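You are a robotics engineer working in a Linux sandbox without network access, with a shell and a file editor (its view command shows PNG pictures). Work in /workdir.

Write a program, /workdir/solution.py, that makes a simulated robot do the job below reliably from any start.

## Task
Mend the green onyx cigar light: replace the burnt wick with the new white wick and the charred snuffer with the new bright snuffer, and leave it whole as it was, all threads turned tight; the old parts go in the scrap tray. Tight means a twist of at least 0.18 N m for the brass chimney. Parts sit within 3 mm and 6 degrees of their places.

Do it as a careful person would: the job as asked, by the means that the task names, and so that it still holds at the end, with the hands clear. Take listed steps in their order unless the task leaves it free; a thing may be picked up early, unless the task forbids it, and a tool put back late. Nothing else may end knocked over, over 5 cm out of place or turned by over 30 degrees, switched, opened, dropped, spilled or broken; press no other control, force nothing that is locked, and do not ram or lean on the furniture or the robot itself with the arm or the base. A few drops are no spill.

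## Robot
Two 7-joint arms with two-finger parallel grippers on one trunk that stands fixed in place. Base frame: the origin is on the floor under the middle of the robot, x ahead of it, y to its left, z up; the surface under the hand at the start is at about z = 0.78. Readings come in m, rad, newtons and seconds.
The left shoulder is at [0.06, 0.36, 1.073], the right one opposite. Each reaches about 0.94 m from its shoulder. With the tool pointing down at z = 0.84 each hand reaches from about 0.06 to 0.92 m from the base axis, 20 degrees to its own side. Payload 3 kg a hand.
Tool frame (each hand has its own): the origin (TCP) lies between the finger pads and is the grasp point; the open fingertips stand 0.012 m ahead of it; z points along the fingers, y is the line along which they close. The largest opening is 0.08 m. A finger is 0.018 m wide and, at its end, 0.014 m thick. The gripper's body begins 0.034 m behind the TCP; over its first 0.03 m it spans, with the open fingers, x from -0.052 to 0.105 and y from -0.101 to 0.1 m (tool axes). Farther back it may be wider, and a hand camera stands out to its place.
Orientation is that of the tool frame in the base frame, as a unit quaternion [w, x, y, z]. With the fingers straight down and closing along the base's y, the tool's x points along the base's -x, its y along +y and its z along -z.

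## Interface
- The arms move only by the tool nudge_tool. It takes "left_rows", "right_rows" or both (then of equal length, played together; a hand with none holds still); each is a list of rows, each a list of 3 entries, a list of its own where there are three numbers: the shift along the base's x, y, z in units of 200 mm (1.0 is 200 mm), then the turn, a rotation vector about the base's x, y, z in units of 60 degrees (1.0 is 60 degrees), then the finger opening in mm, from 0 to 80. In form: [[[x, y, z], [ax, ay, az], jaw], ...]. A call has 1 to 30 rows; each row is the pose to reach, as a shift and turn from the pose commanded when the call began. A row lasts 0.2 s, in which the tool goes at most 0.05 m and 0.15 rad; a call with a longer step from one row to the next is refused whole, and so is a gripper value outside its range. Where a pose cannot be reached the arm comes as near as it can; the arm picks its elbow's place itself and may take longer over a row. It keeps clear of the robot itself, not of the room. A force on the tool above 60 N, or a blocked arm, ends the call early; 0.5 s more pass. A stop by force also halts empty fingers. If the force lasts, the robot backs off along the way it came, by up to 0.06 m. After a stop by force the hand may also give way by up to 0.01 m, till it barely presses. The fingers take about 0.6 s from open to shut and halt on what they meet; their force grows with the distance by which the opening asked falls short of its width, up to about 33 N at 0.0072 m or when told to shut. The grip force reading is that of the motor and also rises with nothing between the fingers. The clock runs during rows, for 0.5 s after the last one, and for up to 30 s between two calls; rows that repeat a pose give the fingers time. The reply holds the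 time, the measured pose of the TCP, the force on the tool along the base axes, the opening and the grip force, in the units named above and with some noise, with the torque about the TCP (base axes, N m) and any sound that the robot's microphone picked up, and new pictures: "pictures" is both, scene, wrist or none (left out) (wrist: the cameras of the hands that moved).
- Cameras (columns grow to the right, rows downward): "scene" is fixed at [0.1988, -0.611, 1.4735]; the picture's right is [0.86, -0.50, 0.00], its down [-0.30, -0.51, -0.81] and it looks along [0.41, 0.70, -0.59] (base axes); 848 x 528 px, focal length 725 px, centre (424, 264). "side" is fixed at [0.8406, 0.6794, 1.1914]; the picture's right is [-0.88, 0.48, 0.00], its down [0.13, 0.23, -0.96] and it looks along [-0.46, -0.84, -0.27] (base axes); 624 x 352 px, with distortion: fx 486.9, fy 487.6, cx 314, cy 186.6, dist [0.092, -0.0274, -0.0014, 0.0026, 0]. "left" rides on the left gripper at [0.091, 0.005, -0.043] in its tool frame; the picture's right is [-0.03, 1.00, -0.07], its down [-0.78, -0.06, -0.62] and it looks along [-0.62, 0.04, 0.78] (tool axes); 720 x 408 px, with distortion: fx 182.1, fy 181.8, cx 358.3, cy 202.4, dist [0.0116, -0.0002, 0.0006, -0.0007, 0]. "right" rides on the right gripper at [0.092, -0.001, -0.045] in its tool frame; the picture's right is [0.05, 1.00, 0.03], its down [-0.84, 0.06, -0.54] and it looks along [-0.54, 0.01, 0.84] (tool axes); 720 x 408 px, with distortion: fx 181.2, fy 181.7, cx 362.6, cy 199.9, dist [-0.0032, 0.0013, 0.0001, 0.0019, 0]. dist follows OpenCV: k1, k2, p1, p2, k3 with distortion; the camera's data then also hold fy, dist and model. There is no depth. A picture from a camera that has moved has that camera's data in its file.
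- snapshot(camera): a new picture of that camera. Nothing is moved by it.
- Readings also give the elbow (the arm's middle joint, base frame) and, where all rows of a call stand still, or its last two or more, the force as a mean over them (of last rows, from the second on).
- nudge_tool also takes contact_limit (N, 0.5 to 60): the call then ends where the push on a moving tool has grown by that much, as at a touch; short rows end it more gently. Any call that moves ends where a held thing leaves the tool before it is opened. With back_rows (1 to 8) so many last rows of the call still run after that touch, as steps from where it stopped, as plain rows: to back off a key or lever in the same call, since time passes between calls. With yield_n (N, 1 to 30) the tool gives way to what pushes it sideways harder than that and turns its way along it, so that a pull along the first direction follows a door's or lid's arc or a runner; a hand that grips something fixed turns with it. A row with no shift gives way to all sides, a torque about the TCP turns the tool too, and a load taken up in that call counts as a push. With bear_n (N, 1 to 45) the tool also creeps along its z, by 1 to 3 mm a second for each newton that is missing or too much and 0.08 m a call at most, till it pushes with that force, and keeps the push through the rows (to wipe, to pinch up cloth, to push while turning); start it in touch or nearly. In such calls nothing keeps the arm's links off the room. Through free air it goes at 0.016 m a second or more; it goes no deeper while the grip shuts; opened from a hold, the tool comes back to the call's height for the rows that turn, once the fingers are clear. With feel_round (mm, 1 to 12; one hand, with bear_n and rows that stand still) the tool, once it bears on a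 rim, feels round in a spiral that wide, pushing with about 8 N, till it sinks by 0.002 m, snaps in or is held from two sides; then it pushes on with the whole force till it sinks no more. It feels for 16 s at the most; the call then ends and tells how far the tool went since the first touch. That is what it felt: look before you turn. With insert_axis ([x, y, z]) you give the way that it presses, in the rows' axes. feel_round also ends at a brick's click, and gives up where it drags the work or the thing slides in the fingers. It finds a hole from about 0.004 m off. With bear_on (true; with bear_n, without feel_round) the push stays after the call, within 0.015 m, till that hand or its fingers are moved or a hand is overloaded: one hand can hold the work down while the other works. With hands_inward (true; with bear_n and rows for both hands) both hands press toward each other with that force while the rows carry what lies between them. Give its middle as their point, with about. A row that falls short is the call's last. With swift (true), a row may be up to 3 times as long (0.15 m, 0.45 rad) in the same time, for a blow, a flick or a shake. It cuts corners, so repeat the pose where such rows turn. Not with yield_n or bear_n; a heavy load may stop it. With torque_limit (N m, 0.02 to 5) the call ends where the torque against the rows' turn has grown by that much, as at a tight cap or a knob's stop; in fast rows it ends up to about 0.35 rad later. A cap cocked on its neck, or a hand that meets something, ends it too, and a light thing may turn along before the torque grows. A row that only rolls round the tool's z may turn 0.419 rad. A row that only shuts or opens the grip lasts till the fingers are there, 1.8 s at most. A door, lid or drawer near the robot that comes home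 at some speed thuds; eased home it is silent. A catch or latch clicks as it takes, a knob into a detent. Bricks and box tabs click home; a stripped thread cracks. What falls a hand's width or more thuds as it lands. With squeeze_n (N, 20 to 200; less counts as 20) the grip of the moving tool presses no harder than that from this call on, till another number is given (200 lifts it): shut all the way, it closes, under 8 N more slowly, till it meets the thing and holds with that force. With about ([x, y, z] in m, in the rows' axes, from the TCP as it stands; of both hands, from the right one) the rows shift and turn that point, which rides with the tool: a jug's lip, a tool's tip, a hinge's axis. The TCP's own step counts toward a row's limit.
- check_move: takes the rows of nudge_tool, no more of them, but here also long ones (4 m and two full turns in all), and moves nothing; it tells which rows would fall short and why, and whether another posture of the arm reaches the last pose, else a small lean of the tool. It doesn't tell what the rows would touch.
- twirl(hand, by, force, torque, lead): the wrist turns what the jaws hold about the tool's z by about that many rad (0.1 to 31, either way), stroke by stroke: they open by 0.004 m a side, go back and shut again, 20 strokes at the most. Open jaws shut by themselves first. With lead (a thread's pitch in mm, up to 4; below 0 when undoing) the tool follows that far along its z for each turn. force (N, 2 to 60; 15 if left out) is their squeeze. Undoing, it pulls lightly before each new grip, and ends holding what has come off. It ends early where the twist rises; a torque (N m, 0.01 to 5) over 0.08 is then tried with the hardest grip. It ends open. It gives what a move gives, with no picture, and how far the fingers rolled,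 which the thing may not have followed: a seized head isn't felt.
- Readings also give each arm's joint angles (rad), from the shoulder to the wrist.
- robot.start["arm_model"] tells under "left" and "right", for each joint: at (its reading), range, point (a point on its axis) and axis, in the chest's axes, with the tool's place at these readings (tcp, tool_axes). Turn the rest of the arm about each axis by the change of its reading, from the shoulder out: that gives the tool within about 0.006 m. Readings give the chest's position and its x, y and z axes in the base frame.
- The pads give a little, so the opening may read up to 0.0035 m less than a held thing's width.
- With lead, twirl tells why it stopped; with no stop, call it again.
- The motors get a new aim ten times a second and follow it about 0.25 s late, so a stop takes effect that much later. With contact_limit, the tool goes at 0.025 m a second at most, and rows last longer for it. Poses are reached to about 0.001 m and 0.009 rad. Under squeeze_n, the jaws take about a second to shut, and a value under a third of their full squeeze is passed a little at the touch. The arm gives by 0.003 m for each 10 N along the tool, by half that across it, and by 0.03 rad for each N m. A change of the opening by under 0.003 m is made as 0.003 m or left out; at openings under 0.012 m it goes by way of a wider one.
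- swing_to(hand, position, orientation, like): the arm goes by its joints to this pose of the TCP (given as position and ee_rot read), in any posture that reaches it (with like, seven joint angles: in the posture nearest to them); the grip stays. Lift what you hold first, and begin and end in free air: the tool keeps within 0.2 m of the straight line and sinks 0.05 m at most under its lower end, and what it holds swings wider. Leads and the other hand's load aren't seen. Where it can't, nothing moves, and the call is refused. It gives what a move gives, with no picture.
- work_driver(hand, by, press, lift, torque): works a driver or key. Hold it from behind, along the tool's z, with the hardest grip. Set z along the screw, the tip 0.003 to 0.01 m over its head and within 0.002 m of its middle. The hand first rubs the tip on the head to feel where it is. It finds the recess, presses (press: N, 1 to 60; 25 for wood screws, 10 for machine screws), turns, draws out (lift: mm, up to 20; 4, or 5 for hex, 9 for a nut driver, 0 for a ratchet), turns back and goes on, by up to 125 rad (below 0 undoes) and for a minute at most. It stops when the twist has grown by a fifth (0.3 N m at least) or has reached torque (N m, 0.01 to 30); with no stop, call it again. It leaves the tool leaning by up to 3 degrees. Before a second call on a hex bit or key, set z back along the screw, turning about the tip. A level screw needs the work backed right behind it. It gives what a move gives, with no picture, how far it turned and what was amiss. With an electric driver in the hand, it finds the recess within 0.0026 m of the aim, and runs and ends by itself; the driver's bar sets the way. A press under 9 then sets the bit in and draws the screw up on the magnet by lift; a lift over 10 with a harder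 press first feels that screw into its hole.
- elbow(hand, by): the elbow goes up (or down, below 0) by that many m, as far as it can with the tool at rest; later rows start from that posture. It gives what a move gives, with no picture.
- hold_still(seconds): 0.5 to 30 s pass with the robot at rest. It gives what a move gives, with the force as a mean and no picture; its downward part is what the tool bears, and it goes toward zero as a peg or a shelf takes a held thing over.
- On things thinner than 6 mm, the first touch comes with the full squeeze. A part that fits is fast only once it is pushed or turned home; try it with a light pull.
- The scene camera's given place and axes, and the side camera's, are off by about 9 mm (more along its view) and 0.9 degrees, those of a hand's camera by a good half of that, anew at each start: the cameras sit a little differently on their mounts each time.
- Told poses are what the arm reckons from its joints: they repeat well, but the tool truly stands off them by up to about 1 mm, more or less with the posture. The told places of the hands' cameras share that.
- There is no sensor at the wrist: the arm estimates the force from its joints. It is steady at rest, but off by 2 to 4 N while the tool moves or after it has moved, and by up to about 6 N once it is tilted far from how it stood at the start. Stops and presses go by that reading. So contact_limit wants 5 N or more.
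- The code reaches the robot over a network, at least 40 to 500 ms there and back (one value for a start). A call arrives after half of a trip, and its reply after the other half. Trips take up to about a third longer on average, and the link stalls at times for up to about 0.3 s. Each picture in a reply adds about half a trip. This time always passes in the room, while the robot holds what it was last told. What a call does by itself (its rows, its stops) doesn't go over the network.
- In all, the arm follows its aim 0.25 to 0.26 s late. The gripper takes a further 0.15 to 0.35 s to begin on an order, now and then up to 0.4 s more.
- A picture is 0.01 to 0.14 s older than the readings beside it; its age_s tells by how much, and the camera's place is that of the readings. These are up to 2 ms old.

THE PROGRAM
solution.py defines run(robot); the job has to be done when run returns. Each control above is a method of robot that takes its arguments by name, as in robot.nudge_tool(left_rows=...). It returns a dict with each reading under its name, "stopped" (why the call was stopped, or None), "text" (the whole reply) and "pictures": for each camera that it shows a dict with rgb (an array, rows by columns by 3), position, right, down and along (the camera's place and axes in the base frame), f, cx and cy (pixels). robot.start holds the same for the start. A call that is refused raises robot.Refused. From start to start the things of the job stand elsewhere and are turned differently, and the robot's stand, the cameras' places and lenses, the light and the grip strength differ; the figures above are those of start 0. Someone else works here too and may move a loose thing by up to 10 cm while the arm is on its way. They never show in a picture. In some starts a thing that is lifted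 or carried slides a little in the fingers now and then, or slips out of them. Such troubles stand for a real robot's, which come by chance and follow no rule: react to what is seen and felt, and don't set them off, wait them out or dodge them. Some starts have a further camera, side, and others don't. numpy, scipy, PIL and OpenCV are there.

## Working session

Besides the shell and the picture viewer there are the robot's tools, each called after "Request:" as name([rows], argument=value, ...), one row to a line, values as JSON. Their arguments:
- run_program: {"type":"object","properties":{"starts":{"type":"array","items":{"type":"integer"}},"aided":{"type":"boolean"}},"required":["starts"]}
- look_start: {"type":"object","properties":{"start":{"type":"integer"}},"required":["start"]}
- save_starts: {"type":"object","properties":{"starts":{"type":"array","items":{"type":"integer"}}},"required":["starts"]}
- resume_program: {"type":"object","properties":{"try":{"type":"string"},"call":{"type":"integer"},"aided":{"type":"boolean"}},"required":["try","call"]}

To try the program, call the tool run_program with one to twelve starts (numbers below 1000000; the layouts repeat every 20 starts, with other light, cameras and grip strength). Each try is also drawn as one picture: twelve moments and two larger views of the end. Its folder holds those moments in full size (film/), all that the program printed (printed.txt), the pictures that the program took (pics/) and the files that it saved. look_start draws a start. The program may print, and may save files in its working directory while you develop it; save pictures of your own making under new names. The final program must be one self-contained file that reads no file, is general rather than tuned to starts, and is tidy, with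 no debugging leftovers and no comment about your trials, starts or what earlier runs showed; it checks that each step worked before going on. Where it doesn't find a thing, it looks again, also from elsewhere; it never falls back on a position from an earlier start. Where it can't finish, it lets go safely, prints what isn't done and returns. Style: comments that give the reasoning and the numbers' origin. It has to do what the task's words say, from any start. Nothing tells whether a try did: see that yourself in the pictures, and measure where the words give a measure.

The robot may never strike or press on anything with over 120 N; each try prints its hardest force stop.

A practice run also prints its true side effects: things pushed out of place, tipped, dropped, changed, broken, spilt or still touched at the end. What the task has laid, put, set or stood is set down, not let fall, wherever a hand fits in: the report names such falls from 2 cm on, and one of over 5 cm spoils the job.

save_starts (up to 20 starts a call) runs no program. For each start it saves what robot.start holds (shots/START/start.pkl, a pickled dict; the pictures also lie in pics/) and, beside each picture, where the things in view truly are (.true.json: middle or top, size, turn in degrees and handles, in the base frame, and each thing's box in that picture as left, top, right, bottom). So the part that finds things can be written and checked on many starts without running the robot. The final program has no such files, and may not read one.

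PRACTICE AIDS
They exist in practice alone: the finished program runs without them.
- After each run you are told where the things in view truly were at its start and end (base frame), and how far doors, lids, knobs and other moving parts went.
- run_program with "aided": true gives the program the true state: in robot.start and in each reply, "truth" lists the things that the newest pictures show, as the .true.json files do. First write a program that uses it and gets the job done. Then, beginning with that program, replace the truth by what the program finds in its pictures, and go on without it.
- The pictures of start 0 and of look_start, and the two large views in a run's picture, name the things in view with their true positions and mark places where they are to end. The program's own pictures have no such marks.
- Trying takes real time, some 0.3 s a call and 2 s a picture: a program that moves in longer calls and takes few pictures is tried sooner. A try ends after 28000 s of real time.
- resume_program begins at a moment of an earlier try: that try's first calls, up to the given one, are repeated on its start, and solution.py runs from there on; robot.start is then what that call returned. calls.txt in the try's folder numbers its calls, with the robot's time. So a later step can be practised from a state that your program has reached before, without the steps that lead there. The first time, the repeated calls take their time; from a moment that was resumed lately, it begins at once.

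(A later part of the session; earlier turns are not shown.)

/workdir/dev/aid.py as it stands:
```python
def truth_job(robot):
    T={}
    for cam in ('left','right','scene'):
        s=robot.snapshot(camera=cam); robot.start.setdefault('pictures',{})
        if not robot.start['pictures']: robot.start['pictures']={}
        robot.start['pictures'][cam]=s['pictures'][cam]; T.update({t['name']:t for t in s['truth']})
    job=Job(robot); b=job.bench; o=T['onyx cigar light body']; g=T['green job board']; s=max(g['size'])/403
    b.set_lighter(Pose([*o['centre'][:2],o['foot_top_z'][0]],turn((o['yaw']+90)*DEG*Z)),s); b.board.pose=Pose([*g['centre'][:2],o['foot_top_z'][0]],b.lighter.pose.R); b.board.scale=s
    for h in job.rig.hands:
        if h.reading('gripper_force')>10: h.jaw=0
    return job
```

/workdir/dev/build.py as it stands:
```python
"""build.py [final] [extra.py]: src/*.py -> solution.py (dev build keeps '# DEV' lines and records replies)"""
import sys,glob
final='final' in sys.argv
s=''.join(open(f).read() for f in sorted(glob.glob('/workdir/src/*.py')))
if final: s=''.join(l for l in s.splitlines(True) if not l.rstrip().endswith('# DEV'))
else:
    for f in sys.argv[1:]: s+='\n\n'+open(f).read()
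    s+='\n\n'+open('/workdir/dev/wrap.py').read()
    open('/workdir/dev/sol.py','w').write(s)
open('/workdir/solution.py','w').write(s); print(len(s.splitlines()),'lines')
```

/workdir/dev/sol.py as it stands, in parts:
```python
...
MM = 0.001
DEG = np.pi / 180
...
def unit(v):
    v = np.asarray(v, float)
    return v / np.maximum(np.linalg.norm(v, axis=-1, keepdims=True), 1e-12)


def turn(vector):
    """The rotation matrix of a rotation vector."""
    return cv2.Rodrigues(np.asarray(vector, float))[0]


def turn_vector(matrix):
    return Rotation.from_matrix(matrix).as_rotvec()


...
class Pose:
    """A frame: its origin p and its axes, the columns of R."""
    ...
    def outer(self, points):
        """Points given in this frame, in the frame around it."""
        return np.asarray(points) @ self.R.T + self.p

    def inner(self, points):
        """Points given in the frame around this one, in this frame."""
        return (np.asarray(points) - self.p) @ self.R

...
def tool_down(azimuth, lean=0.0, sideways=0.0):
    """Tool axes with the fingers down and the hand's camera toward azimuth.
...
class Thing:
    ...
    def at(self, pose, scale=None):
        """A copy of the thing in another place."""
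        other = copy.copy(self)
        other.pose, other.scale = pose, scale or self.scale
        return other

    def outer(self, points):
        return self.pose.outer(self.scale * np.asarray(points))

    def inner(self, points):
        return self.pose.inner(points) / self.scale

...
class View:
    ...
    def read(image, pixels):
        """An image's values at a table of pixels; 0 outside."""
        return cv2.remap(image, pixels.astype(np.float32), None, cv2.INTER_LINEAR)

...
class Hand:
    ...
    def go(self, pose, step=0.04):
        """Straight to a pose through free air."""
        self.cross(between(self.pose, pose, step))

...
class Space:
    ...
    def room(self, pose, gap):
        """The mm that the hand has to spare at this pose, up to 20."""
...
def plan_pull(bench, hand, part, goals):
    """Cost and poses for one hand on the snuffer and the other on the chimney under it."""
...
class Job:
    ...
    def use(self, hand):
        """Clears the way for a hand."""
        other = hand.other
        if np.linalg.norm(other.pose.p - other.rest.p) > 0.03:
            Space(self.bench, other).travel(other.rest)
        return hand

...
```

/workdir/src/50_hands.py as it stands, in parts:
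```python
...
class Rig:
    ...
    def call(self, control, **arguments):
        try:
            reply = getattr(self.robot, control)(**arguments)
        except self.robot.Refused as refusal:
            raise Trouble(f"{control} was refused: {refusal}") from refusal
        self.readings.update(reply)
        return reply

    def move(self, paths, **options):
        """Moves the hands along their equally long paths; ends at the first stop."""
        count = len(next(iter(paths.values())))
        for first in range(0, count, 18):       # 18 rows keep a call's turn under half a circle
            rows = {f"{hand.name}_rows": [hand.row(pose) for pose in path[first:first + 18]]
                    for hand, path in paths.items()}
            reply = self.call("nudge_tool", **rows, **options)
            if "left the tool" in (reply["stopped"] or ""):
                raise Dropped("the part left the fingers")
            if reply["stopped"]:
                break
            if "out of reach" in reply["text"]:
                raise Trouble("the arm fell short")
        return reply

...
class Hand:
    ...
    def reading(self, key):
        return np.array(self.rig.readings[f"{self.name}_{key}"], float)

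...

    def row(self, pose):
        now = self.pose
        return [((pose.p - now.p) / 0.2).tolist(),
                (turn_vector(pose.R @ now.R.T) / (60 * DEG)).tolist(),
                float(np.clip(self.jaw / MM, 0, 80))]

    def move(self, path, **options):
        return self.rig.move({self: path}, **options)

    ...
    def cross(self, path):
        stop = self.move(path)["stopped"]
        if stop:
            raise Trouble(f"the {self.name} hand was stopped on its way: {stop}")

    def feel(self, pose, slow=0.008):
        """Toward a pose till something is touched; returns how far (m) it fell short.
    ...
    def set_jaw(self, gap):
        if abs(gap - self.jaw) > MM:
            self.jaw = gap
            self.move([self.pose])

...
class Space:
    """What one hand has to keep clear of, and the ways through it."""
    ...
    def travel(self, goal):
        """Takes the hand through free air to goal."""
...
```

```bash
cd /workdir
python3 - <<'E'
import re
p='/workdir/src/50_hands.py'; s=open(p).read()
old=s[s.index("        count = len(next(iter(paths.values())))"):s.index('            reply = self.call("nudge_tool"')]
new='''        paths = {hand: [hand.pose, *path] for hand, path in paths.items()}
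        count = min(map(len, paths.values())) - 1
        for first in range(0, count, 18):       # 18 rows keep a call's turn under half a circle
            rows = {f"{hand.name}_rows": [hand.row(path[first], pose)
                                          for pose in path[first + 1:first + 19]]
                    for hand, path in paths.items()}
'''
s=s.replace(old,new)
s=s.replace('''    def row(self, pose):
        now = self.pose
        return [((pose.p - now.p) / 0.2).tolist(),
                (turn_vector(pose.R @ now.R.T) / (60 * DEG)).tolist(),''','''    def row(self, start, pose):
        return [((pose.p - start.p) / 0.2).tolist(),
                (turn_vector(pose.R @ start.R.T) / (60 * DEG)).tolist(),''')
s=s.replace('''        stop = self.move(path)["stopped"]
''','''        stop = self.move(path + path[-1:])["stopped"]       # one more row lets the arm catch up
''')
open(p,'w').write(s)
E
cat > dev/x_pull.py <<'E'
def run(robot):
    job=truth_job(robot); rig=job.rig; R,L=rig.right,rig.left; b=job.bench; S=b.old_snuffer; C=b.chimney
    T={t['name']:t for t in robot.start['truth']}; t=T['scrap tray']
    b.tray.pose=Pose([*t['centre'][:2],t['foot_top_z'][0]],turn((t['yaw']+90)*DEG*Z)); b.tray.scale=S.scale
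    S.grip_radius,S.grip_height=5.6,19.5
    cost,pose,hold=plan_pull(b,R,S,[(0,S.pose)])
    job.use(R); R.jaw=.04; Space(b,R).travel(pose+.04*Z); R.feel(pose+.003*Z); R.set_jaw(0)
    L.jaw=.04; Space(b,L).travel(hold+-.06*hold.axis); L.feel(hold); L.set_jaw(0)
    f0={h:h.reading('contact_force') for h in (R,L)}; z0={h:h.pose.p[2] for h in (R,L)}; out=[]; F=0
    for want in range(6,64,3):
        r=rig.call('nudge_tool',**{h.name+'_rows':[h.row(h.pose,h.pose+.3*MM*(sg*min(want,50)*Z+h.reading('contact_force')-f0[h]))] for h,sg in((R,1),(L,-1))})
        f={h:h.reading('contact_force')-f0[h] for h in (R,L)}
        out.append('%.0f/%.1f,%.0f/%.1f'%(-f[R][2],(R.pose.p[2]-z0[R])/MM,f[L][2],(L.pose.p[2]-z0[L])/MM))
        if r.get('heard') or r['stopped'] or R.gap<.005: break
    print('G',L.reading('gripper_force'),'s %.2f'%(S.scale/MM),' '.join(out[-7:]),r.get('heard'),(r['stopped'] or '')[20:60],R.gap)
E
python3 dev/build.py dev/aid.py dev/x_pull.py
```

```text
1634 lines
```

Request:
run_program(starts=[1,3,4,5,6,7,8,9], aided=true)

```text
start 1: the program ran to its end; ended at 41 s after 25 calls; force stops 0; side effects: dl chimney is still touched; dl charred is still touched; picture: runs/023_start1/film.png
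truly, at the start (base frame, m): white wick middle [0.503, -0.042, 0.717], turned -135.0 degrees; brass chimney middle [0.626, 0.079, 0.785], turned -93.0 degrees; bright snuffer middle [0.523, -0.005, 0.725], turned 129.0 degrees; charred snuffer middle [0.626, 0.079, 0.813], turned -93.0 degrees; scrap top [0.614, 0.209, 0.713], turned 179.0 degrees; cotton swab middle [0.742, -0.204, 0.774], turned 122.0 degrees; cotton swab middle [0.725, -0.232, 0.774], turned 122.0 degrees; cotton swab middle [0.775, -0.2, 0.774], turned 122.0 degrees; small screwdriver middle [0.796, -0.178, 0.76], turned -38.0 degrees; scrap tray middle [0.614, 0.209, 0.718], turned 179.0 degrees; wooden tool block middle [0.759, -0.202, 0.718], turned -58.0 degrees; onyx cigar light body middle [0.626, 0.079, 0.748], turned -93.0 degrees; toothbrush middle [0.81, -0.058, 0.707], turned -29.0 degrees; green job board middle [0.581, 0.081, 0.72], turned -93.0 degrees; yellow polishing cloth middle [0.787, 0.207, 0.7], its own corners [[0.691, 0.29, 0.7], [0.703, 0.116, 0.7], [0.878, 0.127, 0.7], [0.866, 0.301, 0.7]], 100% lying open
truly, at the end (base frame, m): white wick middle [0.503, -0.042, 0.717], turned -135.0 degrees; brass chimney middle [0.626, 0.079, 0.784], turned -93.0 degrees; bright snuffer middle [0.523, -0.005, 0.725], turned 129.0 degrees; charred snuffer middle [0.628, 0.081, 0.836], turned -93.0 degrees; scrap top [0.614, 0.209, 0.713], turned 179.0 degrees; onyx cigar light body middle [0.626, 0.079, 0.748], turned -93.0 degrees; green job board middle [0.581, 0.081, 0.72], turned -93.0 degrees; scrap tray middle [0.614, 0.209, 0.718], turned 179.0 degrees; yellow polishing cloth middle [0.787, 0.207, 0.7], its own corners [[0.691, 0.29, 0.7], [0.703, 0.116, 0.7], [0.878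, 0.127, 0.7], [0.866, 0.301, 0.7]], 100% lying open; toothbrush middle [0.81, -0.058, 0.707], turned -29.0 degrees; felt polishing block middle [0.886, 0.067, 0.711], turned -95.0 degrees; cotton swab middle [0.742, -0.204, 0.774], turned 122.0 degrees; small screwdriver middle [0.796, -0.178, 0.76], turned -38.0 degrees; cotton swab middle [0.775, -0.2, 0.774], turned 122.0 degrees; wooden tool block middle [0.759, -0.202, 0.718], turned -58.0 degrees; cotton swab middle [0.725, -0.232, 0.774], turned 122.0 degrees
G 55.6 s 0.93 26/0.0,26/-0.1 28/0.0,29/-0.1 32/0.1,31/0.0 33/0.1,33/0.0 37/0.0,37/-0.2 39/0.1,41/-0.2 2/25.2,42/-0.3 pop  0.009

start 3: the program ran to its end; ended at 36 s after 13 calls; force stops 0; side effects: dl chimney is still touched; dl charred is still touched; picture: runs/023_start3/film.png
truly, at the start (base frame, m): white wick middle [0.582, -0.312, 0.734], turned -100.0 degrees; brass chimney middle [0.648, -0.051, 0.813], turned -94.0 degrees; bright snuffer middle [0.634, -0.16, 0.753], turned -2.0 degrees; charred snuffer middle [0.648, -0.051, 0.842], turned -94.0 degrees; scrap top [0.611, 0.07, 0.741], turned -172.0 degrees; scrap tray middle [0.611, 0.07, 0.746], turned -172.0 degrees; cotton swab middle [0.699, -0.351, 0.805], turned 78.0 degrees; cotton swab middle [0.732, -0.342, 0.805], turned 78.0 degrees; onyx cigar light body middle [0.648, -0.051, 0.777], turned -94.0 degrees; cotton swab middle [0.76, -0.364, 0.805], turned 78.0 degrees; green job board middle [0.603, -0.048, 0.748], turned -94.0 degrees; small screwdriver middle [0.792, -0.363, 0.79], turned -82.0 degrees; wooden tool block middle [0.746, -0.353, 0.746], turned -102.0 degrees; yellow polishing cloth middle [0.819, 0.077, 0.727], its own corners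 [[0.726, 0.169, 0.728], [0.725, -0.011, 0.727], [0.906, -0.012, 0.728], [0.906, 0.168, 0.727]], 100% lying open
truly, at the end (base frame, m): white wick middle [0.582, -0.312, 0.734], turned -100.0 degrees; steel wick collar middle [0.648, -0.051, 0.81], turned -94.0 degrees; brass chimney middle [0.648, -0.051, 0.813], turned -94.0 degrees; bright snuffer middle [0.634, -0.16, 0.753], turned -2.0 degrees; charred snuffer middle [0.648, -0.05, 0.847], turned -93.0 degrees; scrap top [0.611, 0.07, 0.741], turned -172.0 degrees; onyx cigar light body middle [0.648, -0.051, 0.777], turned -94.0 degrees; green job board middle [0.603, -0.048, 0.748], turned -94.0 degrees; scrap tray middle [0.611, 0.07, 0.746], turned -172.0 degrees; yellow polishing cloth middle [0.819, 0.077, 0.727], its own corners [[0.726, 0.169, 0.728], [0.725, -0.011, 0.727], [0.906, -0.012, 0.728], [0.906, 0.168, 0.727]], 100% lying open; toothbrush middle [0.821, -0.217, 0.735], turned -27.0 degrees; felt polishing block middle [0.889, -0.089, 0.739], turned -81.0 degrees; cotton swab middle [0.732, -0.342, 0.805], turned 78.0 degrees; cotton swab middle [0.699, -0.351, 0.805], turned 78.0 degrees; filling cradle middle [0.938, -0.169, 0.741], turned -71.0 degrees; wooden tool block middle [0.746, -0.353, 0.746], turned -102.0 degrees
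truly, parts that move: swab tin lid turns from 0 (shut) to 102 (open) degrees: -0 at the start, -0 to -0 on the way, -0 at the end
G 47.5 s 0.95 5/0.0,4/0.0 2/3.9,6/-0.1 pop  0.0095

start 4: the program ran to its end; ended at 33 s after 14 calls; force stops 0; side effects: dl chimney is still touched; dl charred is still touched; picture: runs/023_start4/film.png
truly, at the start (base frame, m): white wick middle [0.571, -0.129, 0.805], turned 105.0 degrees; brass chimney middle [0.666, 0.049, 0.882], turned -80.0 degrees; bright snuffer middle [0.743, 0.078, 0.803], turned -172.0 degrees; charred snuffer middle [0.666, 0.049, 0.914], turned -80.0 degrees; scrap top [0.628, 0.184, 0.801], turned 93.0 degrees; scrap tray middle [0.628, 0.184, 0.806], turned 93.0 degrees; cotton swab middle [0.831, -0.31, 0.863], turned 147.0 degrees; onyx cigar light body middle [0.666, 0.049, 0.841], turned -80.0 degrees; cotton swab middle [0.861, -0.293, 0.863], turned 147.0 degrees; cotton swab middle [0.828, -0.345, 0.863], turned 147.0 degrees; small screwdriver middle [0.871, -0.262, 0.848], turned -12.0 degrees; green job board middle [0.615, 0.04, 0.809], turned -80.0 degrees; toothbrush middle [0.847, -0.112, 0.794], turned -41.0 degrees; yellow polishing cloth middle [0.828, 0.196, 0.786], its own corners [[0.717, 0.282, 0.786], [0.74, 0.09, 0.786], [0.933, 0.112, 0.786], [0.91, 0.304, 0.786]], 100% lying open; wooden tool block middle [0.846, -0.302, 0.804], turned -32.0 degrees
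truly, at the end (base frame, m): white wick middle [0.571, -0.129, 0.805], turned 105.0 degrees; steel wick collar middle [0.666, 0.048, 0.878], turned -80.0 degrees; brass chimney middle [0.666, 0.048, 0.882], turned -80.0 degrees; bright snuffer middle [0.743, 0.078, 0.803], turned -172.0 degrees; charred snuffer middle [0.666, 0.048, 0.917], turned -81.0 degrees; scrap top [0.628, 0.184, 0.801], turned 93.0 degrees; onyx cigar light body middle [0.666, 0.048, 0.841], turned -80.0 degrees; green job board middle [0.615, 0.04, 0.809], turned -80.0 degrees; scrap tray middle [0.628, 0.184, 0.806], turned 93.0 degrees; yellow polishing cloth middle [0.828, 0.196, 0.786], its own corners [[0.717, 0.282, 0.786], [0.74, 0.09, 0.786], [0.933, 0.112, 0.786], [0.91, 0.304, 0.786]], 100% lying open; toothbrush middle [0.847, -0.112, 0.794], turned -41.0 degrees; felt polishing block middle [0.95, 0.07, 0.798], turned -87.0 degrees; filling cradle middle [1.019, -0.035, 0.798], turned -83.0 degrees; small screwdriver middle [0.871, -0.262, 0.848], turned -12.0 degrees; polish tin lid middle [1.052, 0.072, 0.803], turned -68.0 degrees; metal polish tin middle [1.052, 0.072, 0.794], turned -68.0 degrees
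truly, parts that move: swab tin lid turns from 0 (shut) to 102 (open) degrees: -0 at the start, -0 to -0 on the way, -0 at the end
G 66.9 s 1.06 4/0.0,5/0.0 8/0.0,7/0.0 -1/2.6,10/0.0 pop  0.0105

start 5: the program ran to its end; ended at 34 s after 14 calls; force stops 0; side effects: dl chimney is still touched; dl charred is still touched; picture: runs/023_start5/film.png
truly, at the start (base frame, m): white wick middle [0.6, -0.07, 0.739], turned 17.0 degrees; brass chimney middle [0.665, -0.041, 0.809], turned -85.0 degrees; bright snuffer middle [0.651, -0.21, 0.748], turned 111.0 degrees; charred snuffer middle [0.665, -0.041, 0.838], turned -85.0 degrees; scrap top [0.614, 0.08, 0.736], turned 60.0 degrees; cotton swab middle [0.715, -0.38, 0.791], turned 141.0 degrees; cotton swab middle [0.722, -0.35, 0.791], turned 141.0 degrees; cotton swab middle [0.75, -0.337, 0.791], turned 141.0 degrees; small screwdriver middle [0.762, -0.311, 0.778], turned -19.0 degrees; scrap tray middle [0.614, 0.08, 0.74], turned 60.0 degrees; wooden tool block middle [0.736, -0.343, 0.738], turned -39.0 degrees; onyx cigar light body middle [0.665, -0.041, 0.772], turned -85.0 degrees; green job board middle [0.619, -0.045, 0.743], turned -85.0 degrees; yellow polishing cloth middle [0.836, 0.075, 0.722], its own corners [[0.745, 0.166, 0.722], [0.744, -0.01, 0.722], [0.921, -0.013, 0.722], [0.922, 0.163, 0.722]], 100% lying open; toothbrush middle [0.827, -0.252, 0.729], turned 1.0 degrees
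truly, at the end (base frame, m): white wick middle [0.6, -0.07, 0.739], turned 17.0 degrees; brass chimney middle [0.666, -0.042, 0.809], turned -85.0 degrees; bright snuffer middle [0.651, -0.21, 0.748], turned 111.0 degrees; charred snuffer middle [0.666, -0.042, 0.843], turned -85.0 degrees; scrap top [0.614, 0.08, 0.736], turned 60.0 degrees; onyx cigar light body middle [0.666, -0.042, 0.772], turned -85.0 degrees; green job board middle [0.619, -0.045, 0.743], turned -85.0 degrees; scrap tray middle [0.614, 0.08, 0.74], turned 60.0 degrees; yellow polishing cloth middle [0.836, 0.075, 0.722], its own corners [[0.745, 0.166, 0.722], [0.744, -0.01, 0.722], [0.921, -0.013, 0.722], [0.922, 0.163, 0.722]], 100% lying open; felt polishing block middle [0.909, -0.105, 0.734], turned -114.0 degrees; toothbrush middle [0.827, -0.252, 0.729], turned 1.0 degrees; small screwdriver middle [0.762, -0.311, 0.778], turned -19.0 degrees; cotton swab middle [0.75, -0.337, 0.791], turned 141.0 degrees; cotton swab middle [0.722, -0.35, 0.791], turned 141.0 degrees; wooden tool block middle [0.736, -0.343, 0.738], turned -39.0 degrees; cotton swab middle [0.715, -0.38, 0.791], turned 141.0 degrees
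truly, parts that move: swab tin lid turns from 0 (shut) to 102 (open) degrees: -0 at the start, -0 to -0 on the way, -0 at the end
G 44.7 s 0.96 2/0.0,5/0.0 8/0.0,7/0.0 -0/4.5,8/0.0 pop  0.0095

start 6: the program ran to its end; ended at 35 s after 13 calls; force stops 0; side effects: dl chimney is still touched; dl charred is still touched; picture: runs/023_start6/film.png
truly, at the start (base frame, m): white wick middle [0.425, -0.199, 0.761], turned 78.0 degrees; brass chimney middle [0.524, -0.072, 0.834], turned -97.0 degrees; bright snuffer middle [0.535, -0.207, 0.77], turned -39.0 degrees; charred snuffer middle [0.524, -0.072, 0.865], turned -97.0 degrees; scrap top [0.507, 0.055, 0.757], turned 66.0 degrees; cotton swab middle [0.54, -0.418, 0.826], turned 112.0 degrees; cotton swab middle [0.515, -0.446, 0.826], turned 112.0 degrees; cotton swab middle [0.577, -0.421, 0.826], turned 112.0 degrees; small screwdriver middle [0.605, -0.401, 0.81], turned -48.0 degrees; scrap tray middle [0.507, 0.055, 0.762], turned 66.0 degrees; yellow polishing cloth middle [0.699, 0.004, 0.742], its own corners [[0.615, 0.107, 0.743], [0.595, -0.074, 0.742], [0.777, -0.096, 0.743], [0.797, 0.086, 0.742]], 100% lying open; wooden tool block middle [0.559, -0.42, 0.763], turned -68.0 degrees; onyx cigar light body middle [0.524, -0.072, 0.795], turned -97.0 degrees; toothbrush middle [0.655, -0.333, 0.75], turned -5.0 degrees; green job board middle [0.476, -0.066, 0.765], turned -97.0 degrees; swab tin lid middle [0.867, 0.001, 0.764], turned to -0.0 degrees (shut 0.0, open 102.0)
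truly, at the end (base frame, m): white wick middle [0.425, -0.199, 0.761], turned 78.0 degrees; brass chimney middle [0.524, -0.072, 0.834], turned -97.0 degrees; bright snuffer middle [0.535, -0.207, 0.77], turned -39.0 degrees; charred snuffer middle [0.525, -0.072, 0.868], turned -97.0 degrees; scrap top [0.507, 0.055, 0.757], turned 66.0 degrees; onyx cigar light body middle [0.524, -0.072, 0.795], turned -97.0 degrees; green job board middle [0.476, -0.066, 0.765], turned -97.0 degrees; scrap tray middle [0.507, 0.055, 0.762], turned 66.0 degrees; yellow polishing cloth middle [0.699, 0.004, 0.742], its own corners [[0.615, 0.107, 0.743], [0.595, -0.074, 0.742], [0.777, -0.096, 0.743], [0.797, 0.086, 0.742]], 100% lying open; felt polishing block middle [0.743, -0.157, 0.753], turned -135.0 degrees; toothbrush middle [0.655, -0.333, 0.75], turned -5.0 degrees; filling cradle middle [0.798, -0.25, 0.756], turned -90.0 degrees; small screwdriver middle [0.605, -0.401, 0.81], turned -48.0 degrees; cotton swab middle [0.54, -0.418, 0.826], turned 112.0 degrees; swab tin lid middle [0.867, 0.001, 0.764], turned to -0.0 degrees (shut 0.0, open 102.0); cotton swab middle [0.577, -0.421, 0.826], turned 112.0 degrees
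truly, parts that move: swab tin lid turns from 0 (shut) to 102 (open) degrees: -0 at the start, -0 to -0 on the way, -0 at the end
G 59.1 s 1.01 4/0.0,2/0.0 1/3.4,8/-0.1 pop  0.0101

start 7: the program ran to its end; ended at 37 s after 14 calls; force stops 0; side effects: dl chimney is still touched; dl charred is still touched; picture: runs/023_start7/film.png
truly, at the start (base frame, m): white wick middle [0.567, -0.102, 0.719], turned -72.0 degrees; brass chimney middle [0.5, -0.056, 0.775], turned -88.0 degrees; bright snuffer middle [0.544, -0.222, 0.718], turned -119.0 degrees; charred snuffer middle [0.5, -0.056, 0.802], turned -88.0 degrees; scrap top [0.474, 0.062, 0.707], turned 79.0 degrees; cotton swab middle [0.602, -0.389, 0.767], turned 129.0 degrees; cotton swab middle [0.616, -0.359, 0.767], turned 129.0 degrees; cotton swab middle [0.649, -0.352, 0.767], turned 129.0 degrees; small screwdriver middle [0.667, -0.328, 0.754], turned -31.0 degrees; wooden tool block middle [0.632, -0.355, 0.712], turned -51.0 degrees; scrap tray middle [0.474, 0.062, 0.711], turned 79.0 degrees; toothbrush middle [0.681, -0.219, 0.701], turned 5.0 degrees; yellow polishing cloth middle [0.678, 0.063, 0.694], its own corners [[0.587, 0.149, 0.694], [0.591, -0.023, 0.694], [0.764, -0.02, 0.694], [0.76, 0.152, 0.694]], 100% lying open; onyx cigar light body middle [0.5, -0.056, 0.74], turned -88.0 degrees; glass spirit pot middle [0.765, -0.312, 0.708], turned -131.0 degrees; green job board middle [0.458, -0.058, 0.714], turned -88.0 degrees
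truly, at the end (base frame, m): white wick middle [0.567, -0.102, 0.719], turned -72.0 degrees; steel wick collar middle [0.501, -0.057, 0.772], turned -88.0 degrees; brass chimney middle [0.501, -0.057, 0.775], turned -88.0 degrees; bright snuffer middle [0.544, -0.222, 0.718], turned -119.0 degrees; charred snuffer middle [0.501, -0.057, 0.806], turned -88.0 degrees; scrap top [0.474, 0.062, 0.707], turned 79.0 degrees; onyx cigar light body middle [0.501, -0.057, 0.74], turned -88.0 degrees; green job board middle [0.458, -0.058, 0.714], turned -88.0 degrees; scrap tray middle [0.474, 0.062, 0.711], turned 79.0 degrees; yellow polishing cloth middle [0.678, 0.063, 0.694], its own corners [[0.587, 0.149, 0.694], [0.591, -0.023, 0.694], [0.764, -0.02, 0.694], [0.76, 0.152, 0.694]], 100% lying open; toothbrush middle [0.681, -0.219, 0.701], turned 5.0 degrees; felt polishing block middle [0.758, -0.076, 0.705], turned -83.0 degrees; small screwdriver middle [0.667, -0.328, 0.754], turned -31.0 degrees; filling cradle middle [0.798, -0.155, 0.707], turned -57.0 degrees; cotton swab middle [0.616, -0.359, 0.767], turned 129.0 degrees; cotton swab middle [0.649, -0.352, 0.767], turned 129.0 degrees
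G 65.6 s 0.89 3/0.0,5/-0.1 10/0.1,7/-0.1 -1/4.7,11/-0.1 pop  0.0081

start 8: the program ran to its end; ended at 38 s after 15 calls; force stops 0; side effects: dl chimney is still touched; dl charred is still touched; picture: runs/023_start8/film.png
truly, at the start (base frame, m): white wick middle [0.501, -0.083, 0.716], turned -11.0 degrees; brass chimney middle [0.634, 0.039, 0.785], turned -89.0 degrees; bright snuffer middle [0.707, 0.059, 0.714], turned -169.0 degrees; charred snuffer middle [0.634, 0.039, 0.814], turned -89.0 degrees; scrap top [0.626, 0.159, 0.713], turned 10.0 degrees; cotton swab middle [0.724, -0.244, 0.774], turned 83.0 degrees; cotton swab middle [0.756, -0.233, 0.774], turned 83.0 degrees; cotton swab middle [0.784, -0.252, 0.774], turned 83.0 degrees; small screwdriver middle [0.815, -0.248, 0.76], turned -77.0 degrees; wooden tool block middle [0.77, -0.243, 0.717], turned -97.0 degrees; scrap tray middle [0.626, 0.159, 0.717], turned 10.0 degrees; onyx cigar light body middle [0.634, 0.039, 0.749], turned -89.0 degrees; green job board middle [0.589, 0.038, 0.72], turned -89.0 degrees; toothbrush middle [0.832, -0.139, 0.706], turned -42.0 degrees
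truly, at the end (base frame, m): white wick middle [0.501, -0.083, 0.716], turned -11.0 degrees; steel wick collar middle [0.634, 0.039, 0.782], turned -89.0 degrees; brass chimney middle [0.634, 0.039, 0.785], turned -89.0 degrees; bright snuffer middle [0.707, 0.059, 0.714], turned -169.0 degrees; charred snuffer middle [0.635, 0.04, 0.822], turned -89.0 degrees; scrap top [0.626, 0.159, 0.713], turned 10.0 degrees; onyx cigar light body middle [0.634, 0.039, 0.749], turned -89.0 degrees; green job board middle [0.589, 0.038, 0.72], turned -89.0 degrees; scrap tray middle [0.626, 0.159, 0.717], turned 10.0 degrees; yellow polishing cloth middle [0.803, 0.152, 0.699], its own corners [[0.707, 0.236, 0.699], [0.717, 0.061, 0.699], [0.893, 0.07, 0.699], [0.883, 0.245, 0.699]], 100% lying open; felt polishing block middle [0.883, 0.009, 0.711], turned -67.0 degrees; toothbrush middle [0.832, -0.139, 0.706], turned -42.0 degrees; cotton swab middle [0.756, -0.233, 0.774], turned 83.0 degrees; cotton swab middle [0.724, -0.244, 0.774], turned 83.0 degrees; filling cradle middle [0.921, -0.085, 0.711], turned -46.0 degrees; wooden tool block middle [0.77, -0.243, 0.717], turned -97.0 degrees
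G 64.9 s 0.95 5/0.0,5/0.0 8/0.1,7/0.0 12/0.1,12/-0.1 6/2.1,12/-0.1 pop  0.0093

start 9: the program ran to its end; ended at 40 s after 14 calls; force stops 0; side effects: dl chimney is still touched; dl charred is still touched; picture: runs/023_start9/film.png
truly, at the start (base frame, m): white wick middle [0.67, -0.146, 0.719], turned 116.0 degrees; brass chimney middle [0.627, -0.086, 0.786], turned -91.0 degrees; bright snuffer middle [0.56, -0.107, 0.729], turned 111.0 degrees; charred snuffer middle [0.627, -0.086, 0.814], turned -91.0 degrees; scrap top [0.594, 0.029, 0.717], turned 75.0 degrees; scrap tray middle [0.594, 0.029, 0.721], turned 75.0 degrees; cotton swab middle [0.698, -0.429, 0.78], turned 100.0 degrees; cotton swab middle [0.726, -0.409, 0.78], turned 100.0 degrees; onyx cigar light body middle [0.627, -0.086, 0.751], turned -91.0 degrees; green job board middle [0.583, -0.085, 0.724], turned -91.0 degrees; cotton swab middle [0.759, -0.419, 0.78], turned 100.0 degrees; yellow polishing cloth middle [0.805, -0.018, 0.704], its own corners [[0.724, 0.08, 0.704], [0.706, -0.093, 0.704], [0.88, -0.112, 0.704], [0.898, 0.061, 0.704]], 100% lying open; small screwdriver middle [0.787, -0.406, 0.765], turned -60.0 degrees; wooden tool block middle [0.742, -0.414, 0.722], turned -80.0 degrees; toothbrush middle [0.783, -0.311, 0.711], turned -29.0 degrees
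truly, at the end (base frame, m): white wick middle [0.67, -0.146, 0.719], turned 116.0 degrees; steel wick collar middle [0.627, -0.086, 0.783], turned -91.0 degrees; brass chimney middle [0.627, -0.086, 0.786], turned -91.0 degrees; bright snuffer middle [0.56, -0.107, 0.729], turned 111.0 degrees; charred snuffer middle [0.627, -0.087, 0.818], turned -91.0 degrees; scrap top [0.594, 0.028, 0.717], turned 75.0 degrees; onyx cigar light body middle [0.627, -0.086, 0.751], turned -91.0 degrees; green job board middle [0.583, -0.085, 0.724], turned -91.0 degrees; scrap tray middle [0.594, 0.028, 0.721], turned 75.0 degrees; yellow polishing cloth middle [0.805, -0.018, 0.704], its own corners [[0.724, 0.08, 0.704], [0.706, -0.093, 0.704], [0.88, -0.112, 0.704], [0.898, 0.061, 0.704]], 100% lying open; felt polishing block middle [0.859, -0.172, 0.716], turned -58.0 degrees; toothbrush middle [0.783, -0.311, 0.711], turned -29.0 degrees; cotton swab middle [0.726, -0.409, 0.78], turned 100.0 degrees; filling cradle middle [0.91, -0.259, 0.715], turned -75.0 degrees; cotton swab middle [0.698, -0.429, 0.78], turned 100.0 degrees; swab tin lid middle [0.974, -0.033, 0.723], turned to -0.0 degrees (shut 0.0, open 102.0)
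truly, parts that move: swab tin lid turns from 0 (shut) to 102 (open) degrees: -0 at the start, -0 to -0 on the way, -0 at the end
G 42.9 s 0.91 5/0.0,2/0.0 9/0.0,9/0.0 -2/3.8,9/-0.1 pop  0.009
```

```bash
cd /workdir
cat > dev/x_pull.py <<'E'
def run(robot):
    job=truth_job(robot); rig=job.rig; R,L=rig.right,rig.left; b=job.bench; S=b.old_snuffer; s=S.scale
    R.set_jaw(.04); R.go(R.pose+.04*Z); L.set_jaw(.034); print('holder down',12-L.feel(L.pose+-.012*Z)/MM); L.set_jaw(0); l0=L.pose
    def test(lean,tilt,d,m,beta,sq=30):
        Rm=tool_down(-100*DEG,lean*DEG,tilt*DEG); pose=Pose(S.outer(29.4*Z)-Rm@(d*MM,0,.012-m*MM),Rm); way=unit(Rm[:,2]*(1,1,0))
        R.jaw=.02; R.go(pose+.02*Z); short=R.feel(pose); R.jaw=0; R.move([R.pose],squeeze_n=sq); g=R.gap
        f0={h:h.reading('contact_force') for h in (R,L)}; z0=R.pose.p[2]-L.pose.p[2]; tot={R:0,L:0}; best=(0,)
        for want in range(9,64,3):
            W=min(want,50)*(Z+np.tan(beta*DEG)*way); st={h:np.clip(.3*MM*(sg*W+h.reading('contact_force')-f0[h]),-.003,.003) for h,sg in((R,1),(L,-1))}
            r=rig.call('nudge_tool',**{h.name+'_rows':[h.row(h.pose,h.pose+st[h])] for h in st})
            for h in st: tot[h]=tot[h]+st[h]
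            f=f0[R]-R.reading('contact_force')
            if f[2]>best[0]: best=(f[2],f@way,(R.pose.p[2]-L.pose.p[2]-z0)/MM,R.gap/MM)
            if r.get('heard') or r['stopped'] or R.pose.p[2]-L.pose.p[2]-z0>.005: break
        print((lean,tilt,d,m,beta),'room %.0f short %.1f gap %.1f G %.0f'%(Space(b,R,S).room(pose,.011),short/MM,g/MM,R.reading('gripper_force')),np.array(best),r.get('heard'),(r['stopped'] or '')[30:50])
        if r.get('heard'): raise Trouble
        R.set_jaw(.03); R.go(pose+.03*Z)
        if not r['stopped']: L.move([L.pose+-tot[L]])
    test(15,0,0,8,0)
    test(12,25,0,3,0)
    test(12,25,0,3,20)
    test(12,25,0,3,33)
    test(35,0,-11,2.5,0)
    test(35,0,-11,2.5,20)
    test(35,0,-10,2.5,12)
E
python3 dev/build.py dev/aid.py dev/x_pull.py
```

```text
1644 lines
```

Request:
resume_program(try="runs/017_start2", call=30, aided=true)

```text
start 2: the program ran to its end; ended at 156 s after 59 calls; force stops 0; side effects: dl chimney is still touched; dl charred is still touched; picture: runs/024_start2/film.png
truly, at the start (base frame, m): white wick middle [0.702, -0.104, 0.769], turned -94.0 degrees; brass chimney middle [0.621, -0.13, 0.833], turned -97.0 degrees; bright snuffer middle [0.566, -0.272, 0.769], turned 86.0 degrees; charred snuffer middle [0.621, -0.13, 0.864], turned -97.0 degrees; scrap top [0.598, 0.001, 0.755], turned 121.0 degrees; cotton swab middle [0.64, -0.423, 0.822], turned 71.0 degrees; cotton swab middle [0.676, -0.419, 0.822], turned 71.0 degrees; cotton swab middle [0.702, -0.445, 0.822], turned 71.0 degrees; scrap tray middle [0.598, 0.001, 0.76], turned 121.0 degrees; green job board middle [0.573, -0.124, 0.763], turned -97.0 degrees; onyx cigar light body middle [0.621, -0.13, 0.794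], turned -97.0 degrees; small screwdriver middle [0.736, -0.449, 0.807], turned -89.0 degrees; wooden tool block middle [0.689, -0.432, 0.76], turned -109.0 degrees; toothbrush middle [0.781, -0.334, 0.747], turned 14.0 degrees
truly, at the end (base frame, m): white wick middle [0.702, -0.104, 0.769], turned -94.0 degrees; steel wick collar middle [0.621, -0.129, 0.829], turned -97.0 degrees; brass chimney middle [0.621, -0.129, 0.833], turned -97.0 degrees; bright snuffer middle [0.566, -0.272, 0.769], turned 86.0 degrees; charred snuffer middle [0.621, -0.129, 0.864], turned -97.0 degrees; scrap top [0.598, 0.0, 0.755], turned 121.0 degrees; onyx cigar light body middle [0.621, -0.129, 0.794], turned -97.0 degrees; green job board middle [0.573, -0.124, 0.763], turned -97.0 degrees; scrap tray middle [0.598, 0.0, 0.76], turned 121.0 degrees; yellow polishing cloth middle [0.809, -0.042, 0.741], its own corners [[0.723, 0.058, 0.741], [0.709, -0.123, 0.741], [0.891, -0.138, 0.741], [0.905, 0.043, 0.741]], 100% lying open; felt polishing block middle [0.861, -0.216, 0.765], turned 141.0 degrees; toothbrush middle [0.781, -0.334, 0.747], turned 14.0 degrees; cotton swab middle [0.676, -0.419, 0.822], turned 71.0 degrees; cotton swab middle [0.64, -0.423, 0.822], turned 71.0 degrees; cotton swab middle [0.702, -0.445, 0.822], turned 71.0 degrees; wooden tool block middle [0.689, -0.432, 0.76], turned -109.0 degrees
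holder down 11.700000000000033
(15, 0, 0, 8, 0) room 9 short 0.2 gap 10.5 G 27 [17.3  -0.99  2.2  10.5 ] None 
(12, 25, 0, 3, 0) room 6 short -0.1 gap 10.7 G 10 [16.8   1.33  2.   10.7 ] None  the held thing left
(12, 25, 0, 3, 20) room 6 short -0.3 gap 10.7 G 32 [18.7   7.32  0.4  10.7 ] None  the held thing left
(12, 25, 0, 3, 33) room 5 short -0.5 gap 10.7 G 15 [20.5  18.53  2.5  10.7 ] None  the held thing left
Traceback (most recent call last):
  File "solution.py", line 1640, in run
    try: _run(r)
         ~~~~^^^
  File "solution.py", line 1602, in run
    test(35,0,-11,2.5,0)
    ~~~~^^^^^^^^^^^^^^^^
  File "solution.py", line 1585, in test
    R.jaw=.02; R.go(pose+.02*Z); short=R.feel(pose); R.jaw=0; R.move([R.pose],squeeze_n=sq); g=R.gap
                                                              ~~~~~~^^^^^^^^^^^^^^^^^^^^^^^
  File "solution.py", line 956, in move
    return self.rig.move({self: path}, **options)
           ~~~~~~~~~~~~~^^^^^^^^^^^^^^^^^^^^^^^^^
  File "solution.py", line 910, in move
    raise Dropped("the part left the fingers")
<run_path>.Dropped: the part left the fingers
```

```bash
cd /workdir && cat > dev/x_pull.py <<'E'
def run(robot):
    job=truth_job(robot); rig=job.rig; R,L=rig.right,rig.left; b=job.bench; S=b.old_snuffer; s=S.scale
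    R.set_jaw(.04); R.go(R.pose+.04*Z); L.set_jaw(.034); print('holder down',16-L.feel(L.pose+-.016*Z)/MM); L.set_jaw(0); l0=L.pose
    def P(lean,x,z):
        Rm=tool_down((-100 if lean>0 else 80)*DEG,lean*DEG); return Pose(S.outer(29.4*Z)-Rm@(x*MM,0,z*MM),Rm)
    def jaw(g):
        R.jaw=g; return rig.call('nudge_tool',right_rows=[R.row(R.pose,R.pose)])
    def scan(lean,pts):
        out=[]; jaw(.02); R.go(R.pose+.02*Z); R.go(P(lean,*pts[0])+.02*Z)
        for x,z in pts:
            R.go(P(lean,x,z)); jaw(0); out.append('%d,%d:%.1f'%(*np.round(R.pose.inner(S.outer(29.4*Z))[[0,2]]/MM),R.gap/MM)); jaw(.02)
        print(lean,' '.join(out))
    scan(25,[(x,8) for x in (6,3,0,-3,-5,-7,-8,-9,-10,-11)])
    scan(25,[(0,z) for z in (14,13,12,11,10,8,6,4)])
    scan(65,[(6.5,z) for z in (10,6,2,0,-2,-4,-5,-6,-7,-8,-9,-10,-12,-14,-18,-22)])
E
python3 dev/build.py dev/aid.py dev/x_pull.py
```

```text
1634 lines
```

Request:
resume_program(try="runs/017_start2", call=30, aided=true)

```text
start 2: the program ran to its end; ended at 220 s after 119 calls; force stops 0; side effects: dl chimney is still touched; picture: runs/025_start2/film.png
truly, at the start (base frame, m): white wick middle [0.702, -0.104, 0.769], turned -94.0 degrees; brass chimney middle [0.621, -0.13, 0.833], turned -97.0 degrees; bright snuffer middle [0.566, -0.272, 0.769], turned 86.0 degrees; charred snuffer middle [0.621, -0.13, 0.864], turned -97.0 degrees; scrap top [0.598, 0.001, 0.755], turned 121.0 degrees; cotton swab middle [0.64, -0.423, 0.822], turned 71.0 degrees; cotton swab middle [0.676, -0.419, 0.822], turned 71.0 degrees; cotton swab middle [0.702, -0.445, 0.822], turned 71.0 degrees; scrap tray middle [0.598, 0.001, 0.76], turned 121.0 degrees; green job board middle [0.573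, -0.124, 0.763], turned -97.0 degrees; onyx cigar light body middle [0.621, -0.13, 0.794], turned -97.0 degrees; small screwdriver middle [0.736, -0.449, 0.807], turned -89.0 degrees; wooden tool block middle [0.689, -0.432, 0.76], turned -109.0 degrees; toothbrush middle [0.781, -0.334, 0.747], turned 14.0 degrees
truly, at the end (base frame, m): white wick middle [0.702, -0.104, 0.769], turned -94.0 degrees; steel wick collar middle [0.621, -0.129, 0.829], turned -97.0 degrees; brass chimney middle [0.621, -0.129, 0.833], turned -97.0 degrees; bright snuffer middle [0.566, -0.271, 0.769], turned 86.0 degrees; charred snuffer middle [0.621, -0.129, 0.864], turned -98.0 degrees; scrap top [0.598, 0.001, 0.755], turned 122.0 degrees; onyx cigar light body middle [0.621, -0.129, 0.794], turned -97.0 degrees; green job board middle [0.573, -0.123, 0.763], turned -97.0 degrees; scrap tray middle [0.598, 0.001, 0.76], turned 122.0 degrees; yellow polishing cloth middle [0.809, -0.042, 0.741], its own corners [[0.723, 0.058, 0.741], [0.709, -0.123, 0.741], [0.891, -0.138, 0.741], [0.905, 0.043, 0.741]], 100% lying open; felt polishing block middle [0.861, -0.216, 0.765], turned 141.0 degrees; toothbrush middle [0.781, -0.334, 0.747], turned 14.0 degrees; cotton swab middle [0.676, -0.419, 0.822], turned 71.0 degrees; cotton swab middle [0.64, -0.423, 0.822], turned 71.0 degrees; wooden tool block middle [0.689, -0.432, 0.76], turned -109.0 degrees; cotton swab middle [0.702, -0.445, 0.822], turned 71.0 degrees
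holder down 11.900000000000007
25 5,8:10.0 3,8:10.0 0,8:10.0 -3,8:10.0 -5,8:10.0 -7,8:9.9 -8,8:10.0 -9,9:9.7 -10,8:8.8 -13,8:0.0
25 0,17:0.0 0,10:9.9 0,12:9.4 0,11:9.4 0,10:9.4 0,8:10.0 0,7:9.9 1,7:10.1
65 6,9:9.9 7,6:10.1 6,2:9.9 6,0:10.1 7,-3:10.1 7,-3:10.0 6,-5:11.1 7,-6:11.1 6,-7:11.4 7,-8:10.9 7,-11:0.0 6,-7:11.4 7,-13:0.0 6,-14:0.0 7,-18:0.0 6,-22:0.0
```

```bash
cd /workdir
cat > dev/x_pull.py <<'E'
def run(robot):
    job=truth_job(robot); rig=job.rig; R,L=rig.right,rig.left; b=job.bench; S=b.old_snuffer; s=S.scale
    R.set_jaw(.04); R.go(R.pose+.04*Z); L.set_jaw(.034); L.feel(L.pose+-.0115*Z); L.set_jaw(0); l0=L.pose
    def jaw(g):
        R.jaw=g; return rig.call('nudge_tool',right_rows=[R.row(R.pose,R.pose)])
    def test(lean,x,z,beta,j=.007):
        Rm=tool_down(-100*DEG,lean*DEG); pose=Pose(S.outer(29.4*Z)-Rm@(x*MM,0,z*MM),Rm); way=unit(Rm[:,2]*(1,1,0))
        R.jaw=.02; R.go(pose+.02*Z); short=R.feel(pose); jaw(j); g=R.gap; G=R.reading('gripper_force'); at=R.pose.inner(S.outer(29.4*Z))/MM
        f0={h:h.reading('contact_force') for h in (R,L)}; z0=R.pose.p[2]-L.pose.p[2]; tot={R:0,L:0}; best=(0,)
        for want in range(9,70,3):
            W=min(want,50)*(Z+np.tan(beta*DEG)*way); st={h:np.clip(.3*MM*(sg*W+h.reading('contact_force')-f0[h]),-.003,.003) for h,sg in((R,1),(L,-1))}
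            r=rig.call('nudge_tool',**{h.name+'_rows':[h.row(h.pose,h.pose+st[h])] for h in st})
            for h in st: tot[h]=tot[h]+st[h]
            f=f0[R]-R.reading('contact_force')
            if f[2]>best[0]: best=(f[2],f@way,(R.pose.p[2]-L.pose.p[2]-z0)/MM,R.gap/MM,R.reading('gripper_force'))
            if r.get('heard') or r['stopped'] or R.pose.p[2]-L.pose.p[2]-z0>.003: break
        print((lean,x,z,beta),at,'short %.1f gap %.1f G %.0f'%(short/MM,g/MM,G),np.array(best),r.get('heard'),(r['stopped'] or '')[30:50])
        if r.get('heard'): raise Trouble
        jaw(.03); R.go(pose+.03*Z)
        if not r['stopped']: L.move([L.pose+-tot[L]])
    test(15,0,4,0)
    test(33,-9,8,0)
    test(33,-9,8,15)
    test(33,-10,8,15)
    test(65,6.5,2,0)
    test(65,6.5,-6,0)
    test(58,7,-7,0)
    test(58,7,-7,-15)
    test(58,7,-8,-15)
E
python3 dev/build.py dev/aid.py dev/x_pull.py
```

```text
1648 lines
```

Request:
resume_program(try="runs/017_start2", call=30, aided=true)

```text
start 2: the program ran to its end; ended at 210 s after 113 calls; force stops 0; side effects: dl chimney is still touched; dl scrap is still touched; dl tank is still touched; picture: runs/026_start2/film.png
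truly, at the start (base frame, m): white wick middle [0.702, -0.104, 0.769], turned -94.0 degrees; brass chimney middle [0.621, -0.13, 0.833], turned -97.0 degrees; bright snuffer middle [0.566, -0.272, 0.769], turned 86.0 degrees; charred snuffer middle [0.621, -0.13, 0.864], turned -97.0 degrees; scrap top [0.598, 0.001, 0.755], turned 121.0 degrees; cotton swab middle [0.64, -0.423, 0.822], turned 71.0 degrees; cotton swab middle [0.676, -0.419, 0.822], turned 71.0 degrees; cotton swab middle [0.702, -0.445, 0.822], turned 71.0 degrees; scrap tray middle [0.598, 0.001, 0.76], turned 121.0 degrees; green job board middle [0.573, -0.124, 0.763], turned -97.0 degrees; onyx cigar light body middle [0.621, -0.13, 0.794], turned -97.0 degrees; small screwdriver middle [0.736, -0.449, 0.807], turned -89.0 degrees; wooden tool block middle [0.689, -0.432, 0.76], turned -109.0 degrees; toothbrush middle [0.781, -0.334, 0.747], turned 14.0 degrees
truly, at the end (base frame, m): white wick middle [0.702, -0.104, 0.769], turned -94.0 degrees; steel wick collar middle [0.622, -0.13, 0.829], turned -98.0 degrees; brass chimney middle [0.622, -0.13, 0.833], turned -98.0 degrees; bright snuffer middle [0.565, -0.272, 0.769], turned 86.0 degrees; charred snuffer middle [0.622, -0.13, 0.864], turned -96.0 degrees; scrap top [0.599, 0.0, 0.755], turned 121.0 degrees; onyx cigar light body middle [0.622, -0.13, 0.794], turned -98.0 degrees; green job board middle [0.573, -0.124, 0.763], turned -97.0 degrees; scrap tray middle [0.599, 0.0, 0.76], turned 121.0 degrees; yellow polishing cloth middle [0.809, -0.042, 0.741], its own corners [[0.723, 0.058, 0.741], [0.709, -0.123, 0.741], [0.891, -0.138, 0.741], [0.905, 0.043, 0.741]], 100% lying open; felt polishing block middle [0.861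, -0.216, 0.765], turned 141.0 degrees; toothbrush middle [0.781, -0.334, 0.747], turned 14.0 degrees; cotton swab middle [0.676, -0.419, 0.822], turned 71.0 degrees; cotton swab middle [0.64, -0.423, 0.822], turned 71.0 degrees; wooden tool block middle [0.689, -0.432, 0.76], turned -109.0 degrees; cotton swab middle [0.702, -0.445, 0.822], turned 71.0 degrees
(15, 0, 4, 0) [ 0.35 -0.13  5.47] short 0.4 gap 10.4 G 30 [17.7  -0.17  1.5  10.4  29.6 ] None 
(33, -9, 8, 0) [-9.74 -0.31  9.13] short -0.0 gap 9.7 G 32 [24.3   1.26  1.    9.5  31.  ] None  the held thing left
(33, -9, 8, 15) [-8.46 -0.35  8.91] short 0.2 gap 10.1 G 30 [17.4   4.19  1.5  10.1  30.5 ] None 
(33, -10, 8, 15) [-10.42   0.29   9.56] short -0.6 gap 9.7 G 20 [15.5   3.66  0.1   9.7  19.8 ] None 
(65, 6.5, 2, 0) [ 7.11 -0.04  1.98] short 0.4 gap 10.3 G 28 [12.8   1.69  0.2  10.3  27.6 ] None  the held thing left
(65, 6.5, -6, 0) [ 6.44 -0.06 -6.52] short -0.3 gap 11.1 G 27 [23.7  -1.52  1.4  10.7  28.9 ] None  the held thing left
(58, 7, -7, 0) [ 6.87  0.34 -6.31] short 0.2 gap 10.7 G 30 [21.3  -0.05  1.   10.4  28.5 ] None 
(58, 7, -7, -15) [ 7.27  0.71 -6.75] short 0.4 gap 10.3 G 30 [22.4 -6.5  0.1 10.3 30.7] None 
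(58, 7, -8, -15) [ 6.71  0.78 -7.82] short -0.1 gap 10.0 G 30 [19.   -5.27  0.5   9.6  28.3 ] None
```

```bash
cd /workdir && python3 - <<'E'
s=open('dev/x_pull.py').read()
s=s[:s.index("    test(15,0,4,0)")]
s=s.replace("L.feel(L.pose+-.0115*Z)","L.feel(L.pose+-.003*Z)")
s=s.replace("print((lean,x,z,beta),at,'short %.1f gap %.1f G %.0f'%(short/MM,g/MM,G),np.array(best),r.get('heard'),(r['stopped'] or '')[30:50])","print(lean,beta,'%.1f,%.1f gap %.1f G%.0f'%(at[0],at[2],g/MM,G),'ratio %.2f'%(best[0]/best[-1]),np.round(best,1),r.get('heard') or '',(r['stopped'] or '')[44:50])")
s=s.replace("best=(0,)","best=(0,1)").replace("jaw(j); g=R.gap","jaw(j); jaw(j); g=R.gap").replace("range(9,70,3)","range(9,70,2)")
s+='''    for a in [(15,0,11,0),(15,0,-1,0),(15,-8,5,0),(25,-9,7,0),(25,-10,7,0),(25,-11,7,10),(33,-10,7.5,0),(33,-10.5,8,0),(33,-11,8,10),(40,-10,9,0),(40,-10.5,9,10),
              (65,6.5,-5,0),(65,5,-6,0),(65,5,-7.5,0),(65,5,-9,-10),(75,4.5,-5,0),(75,4.5,-6.5,0),(50,7.5,-5,0),(50,7.5,-7,0),(50,7.5,-9,-10)]:
        try: test(*a,j=.0065)
        except Trouble as e: print(a,e); break
'''
open('dev/x_pull.py','w').write(s)
E
python3 dev/build.py dev/aid.py dev/x_pull.py
```

```text
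1643 lines
```

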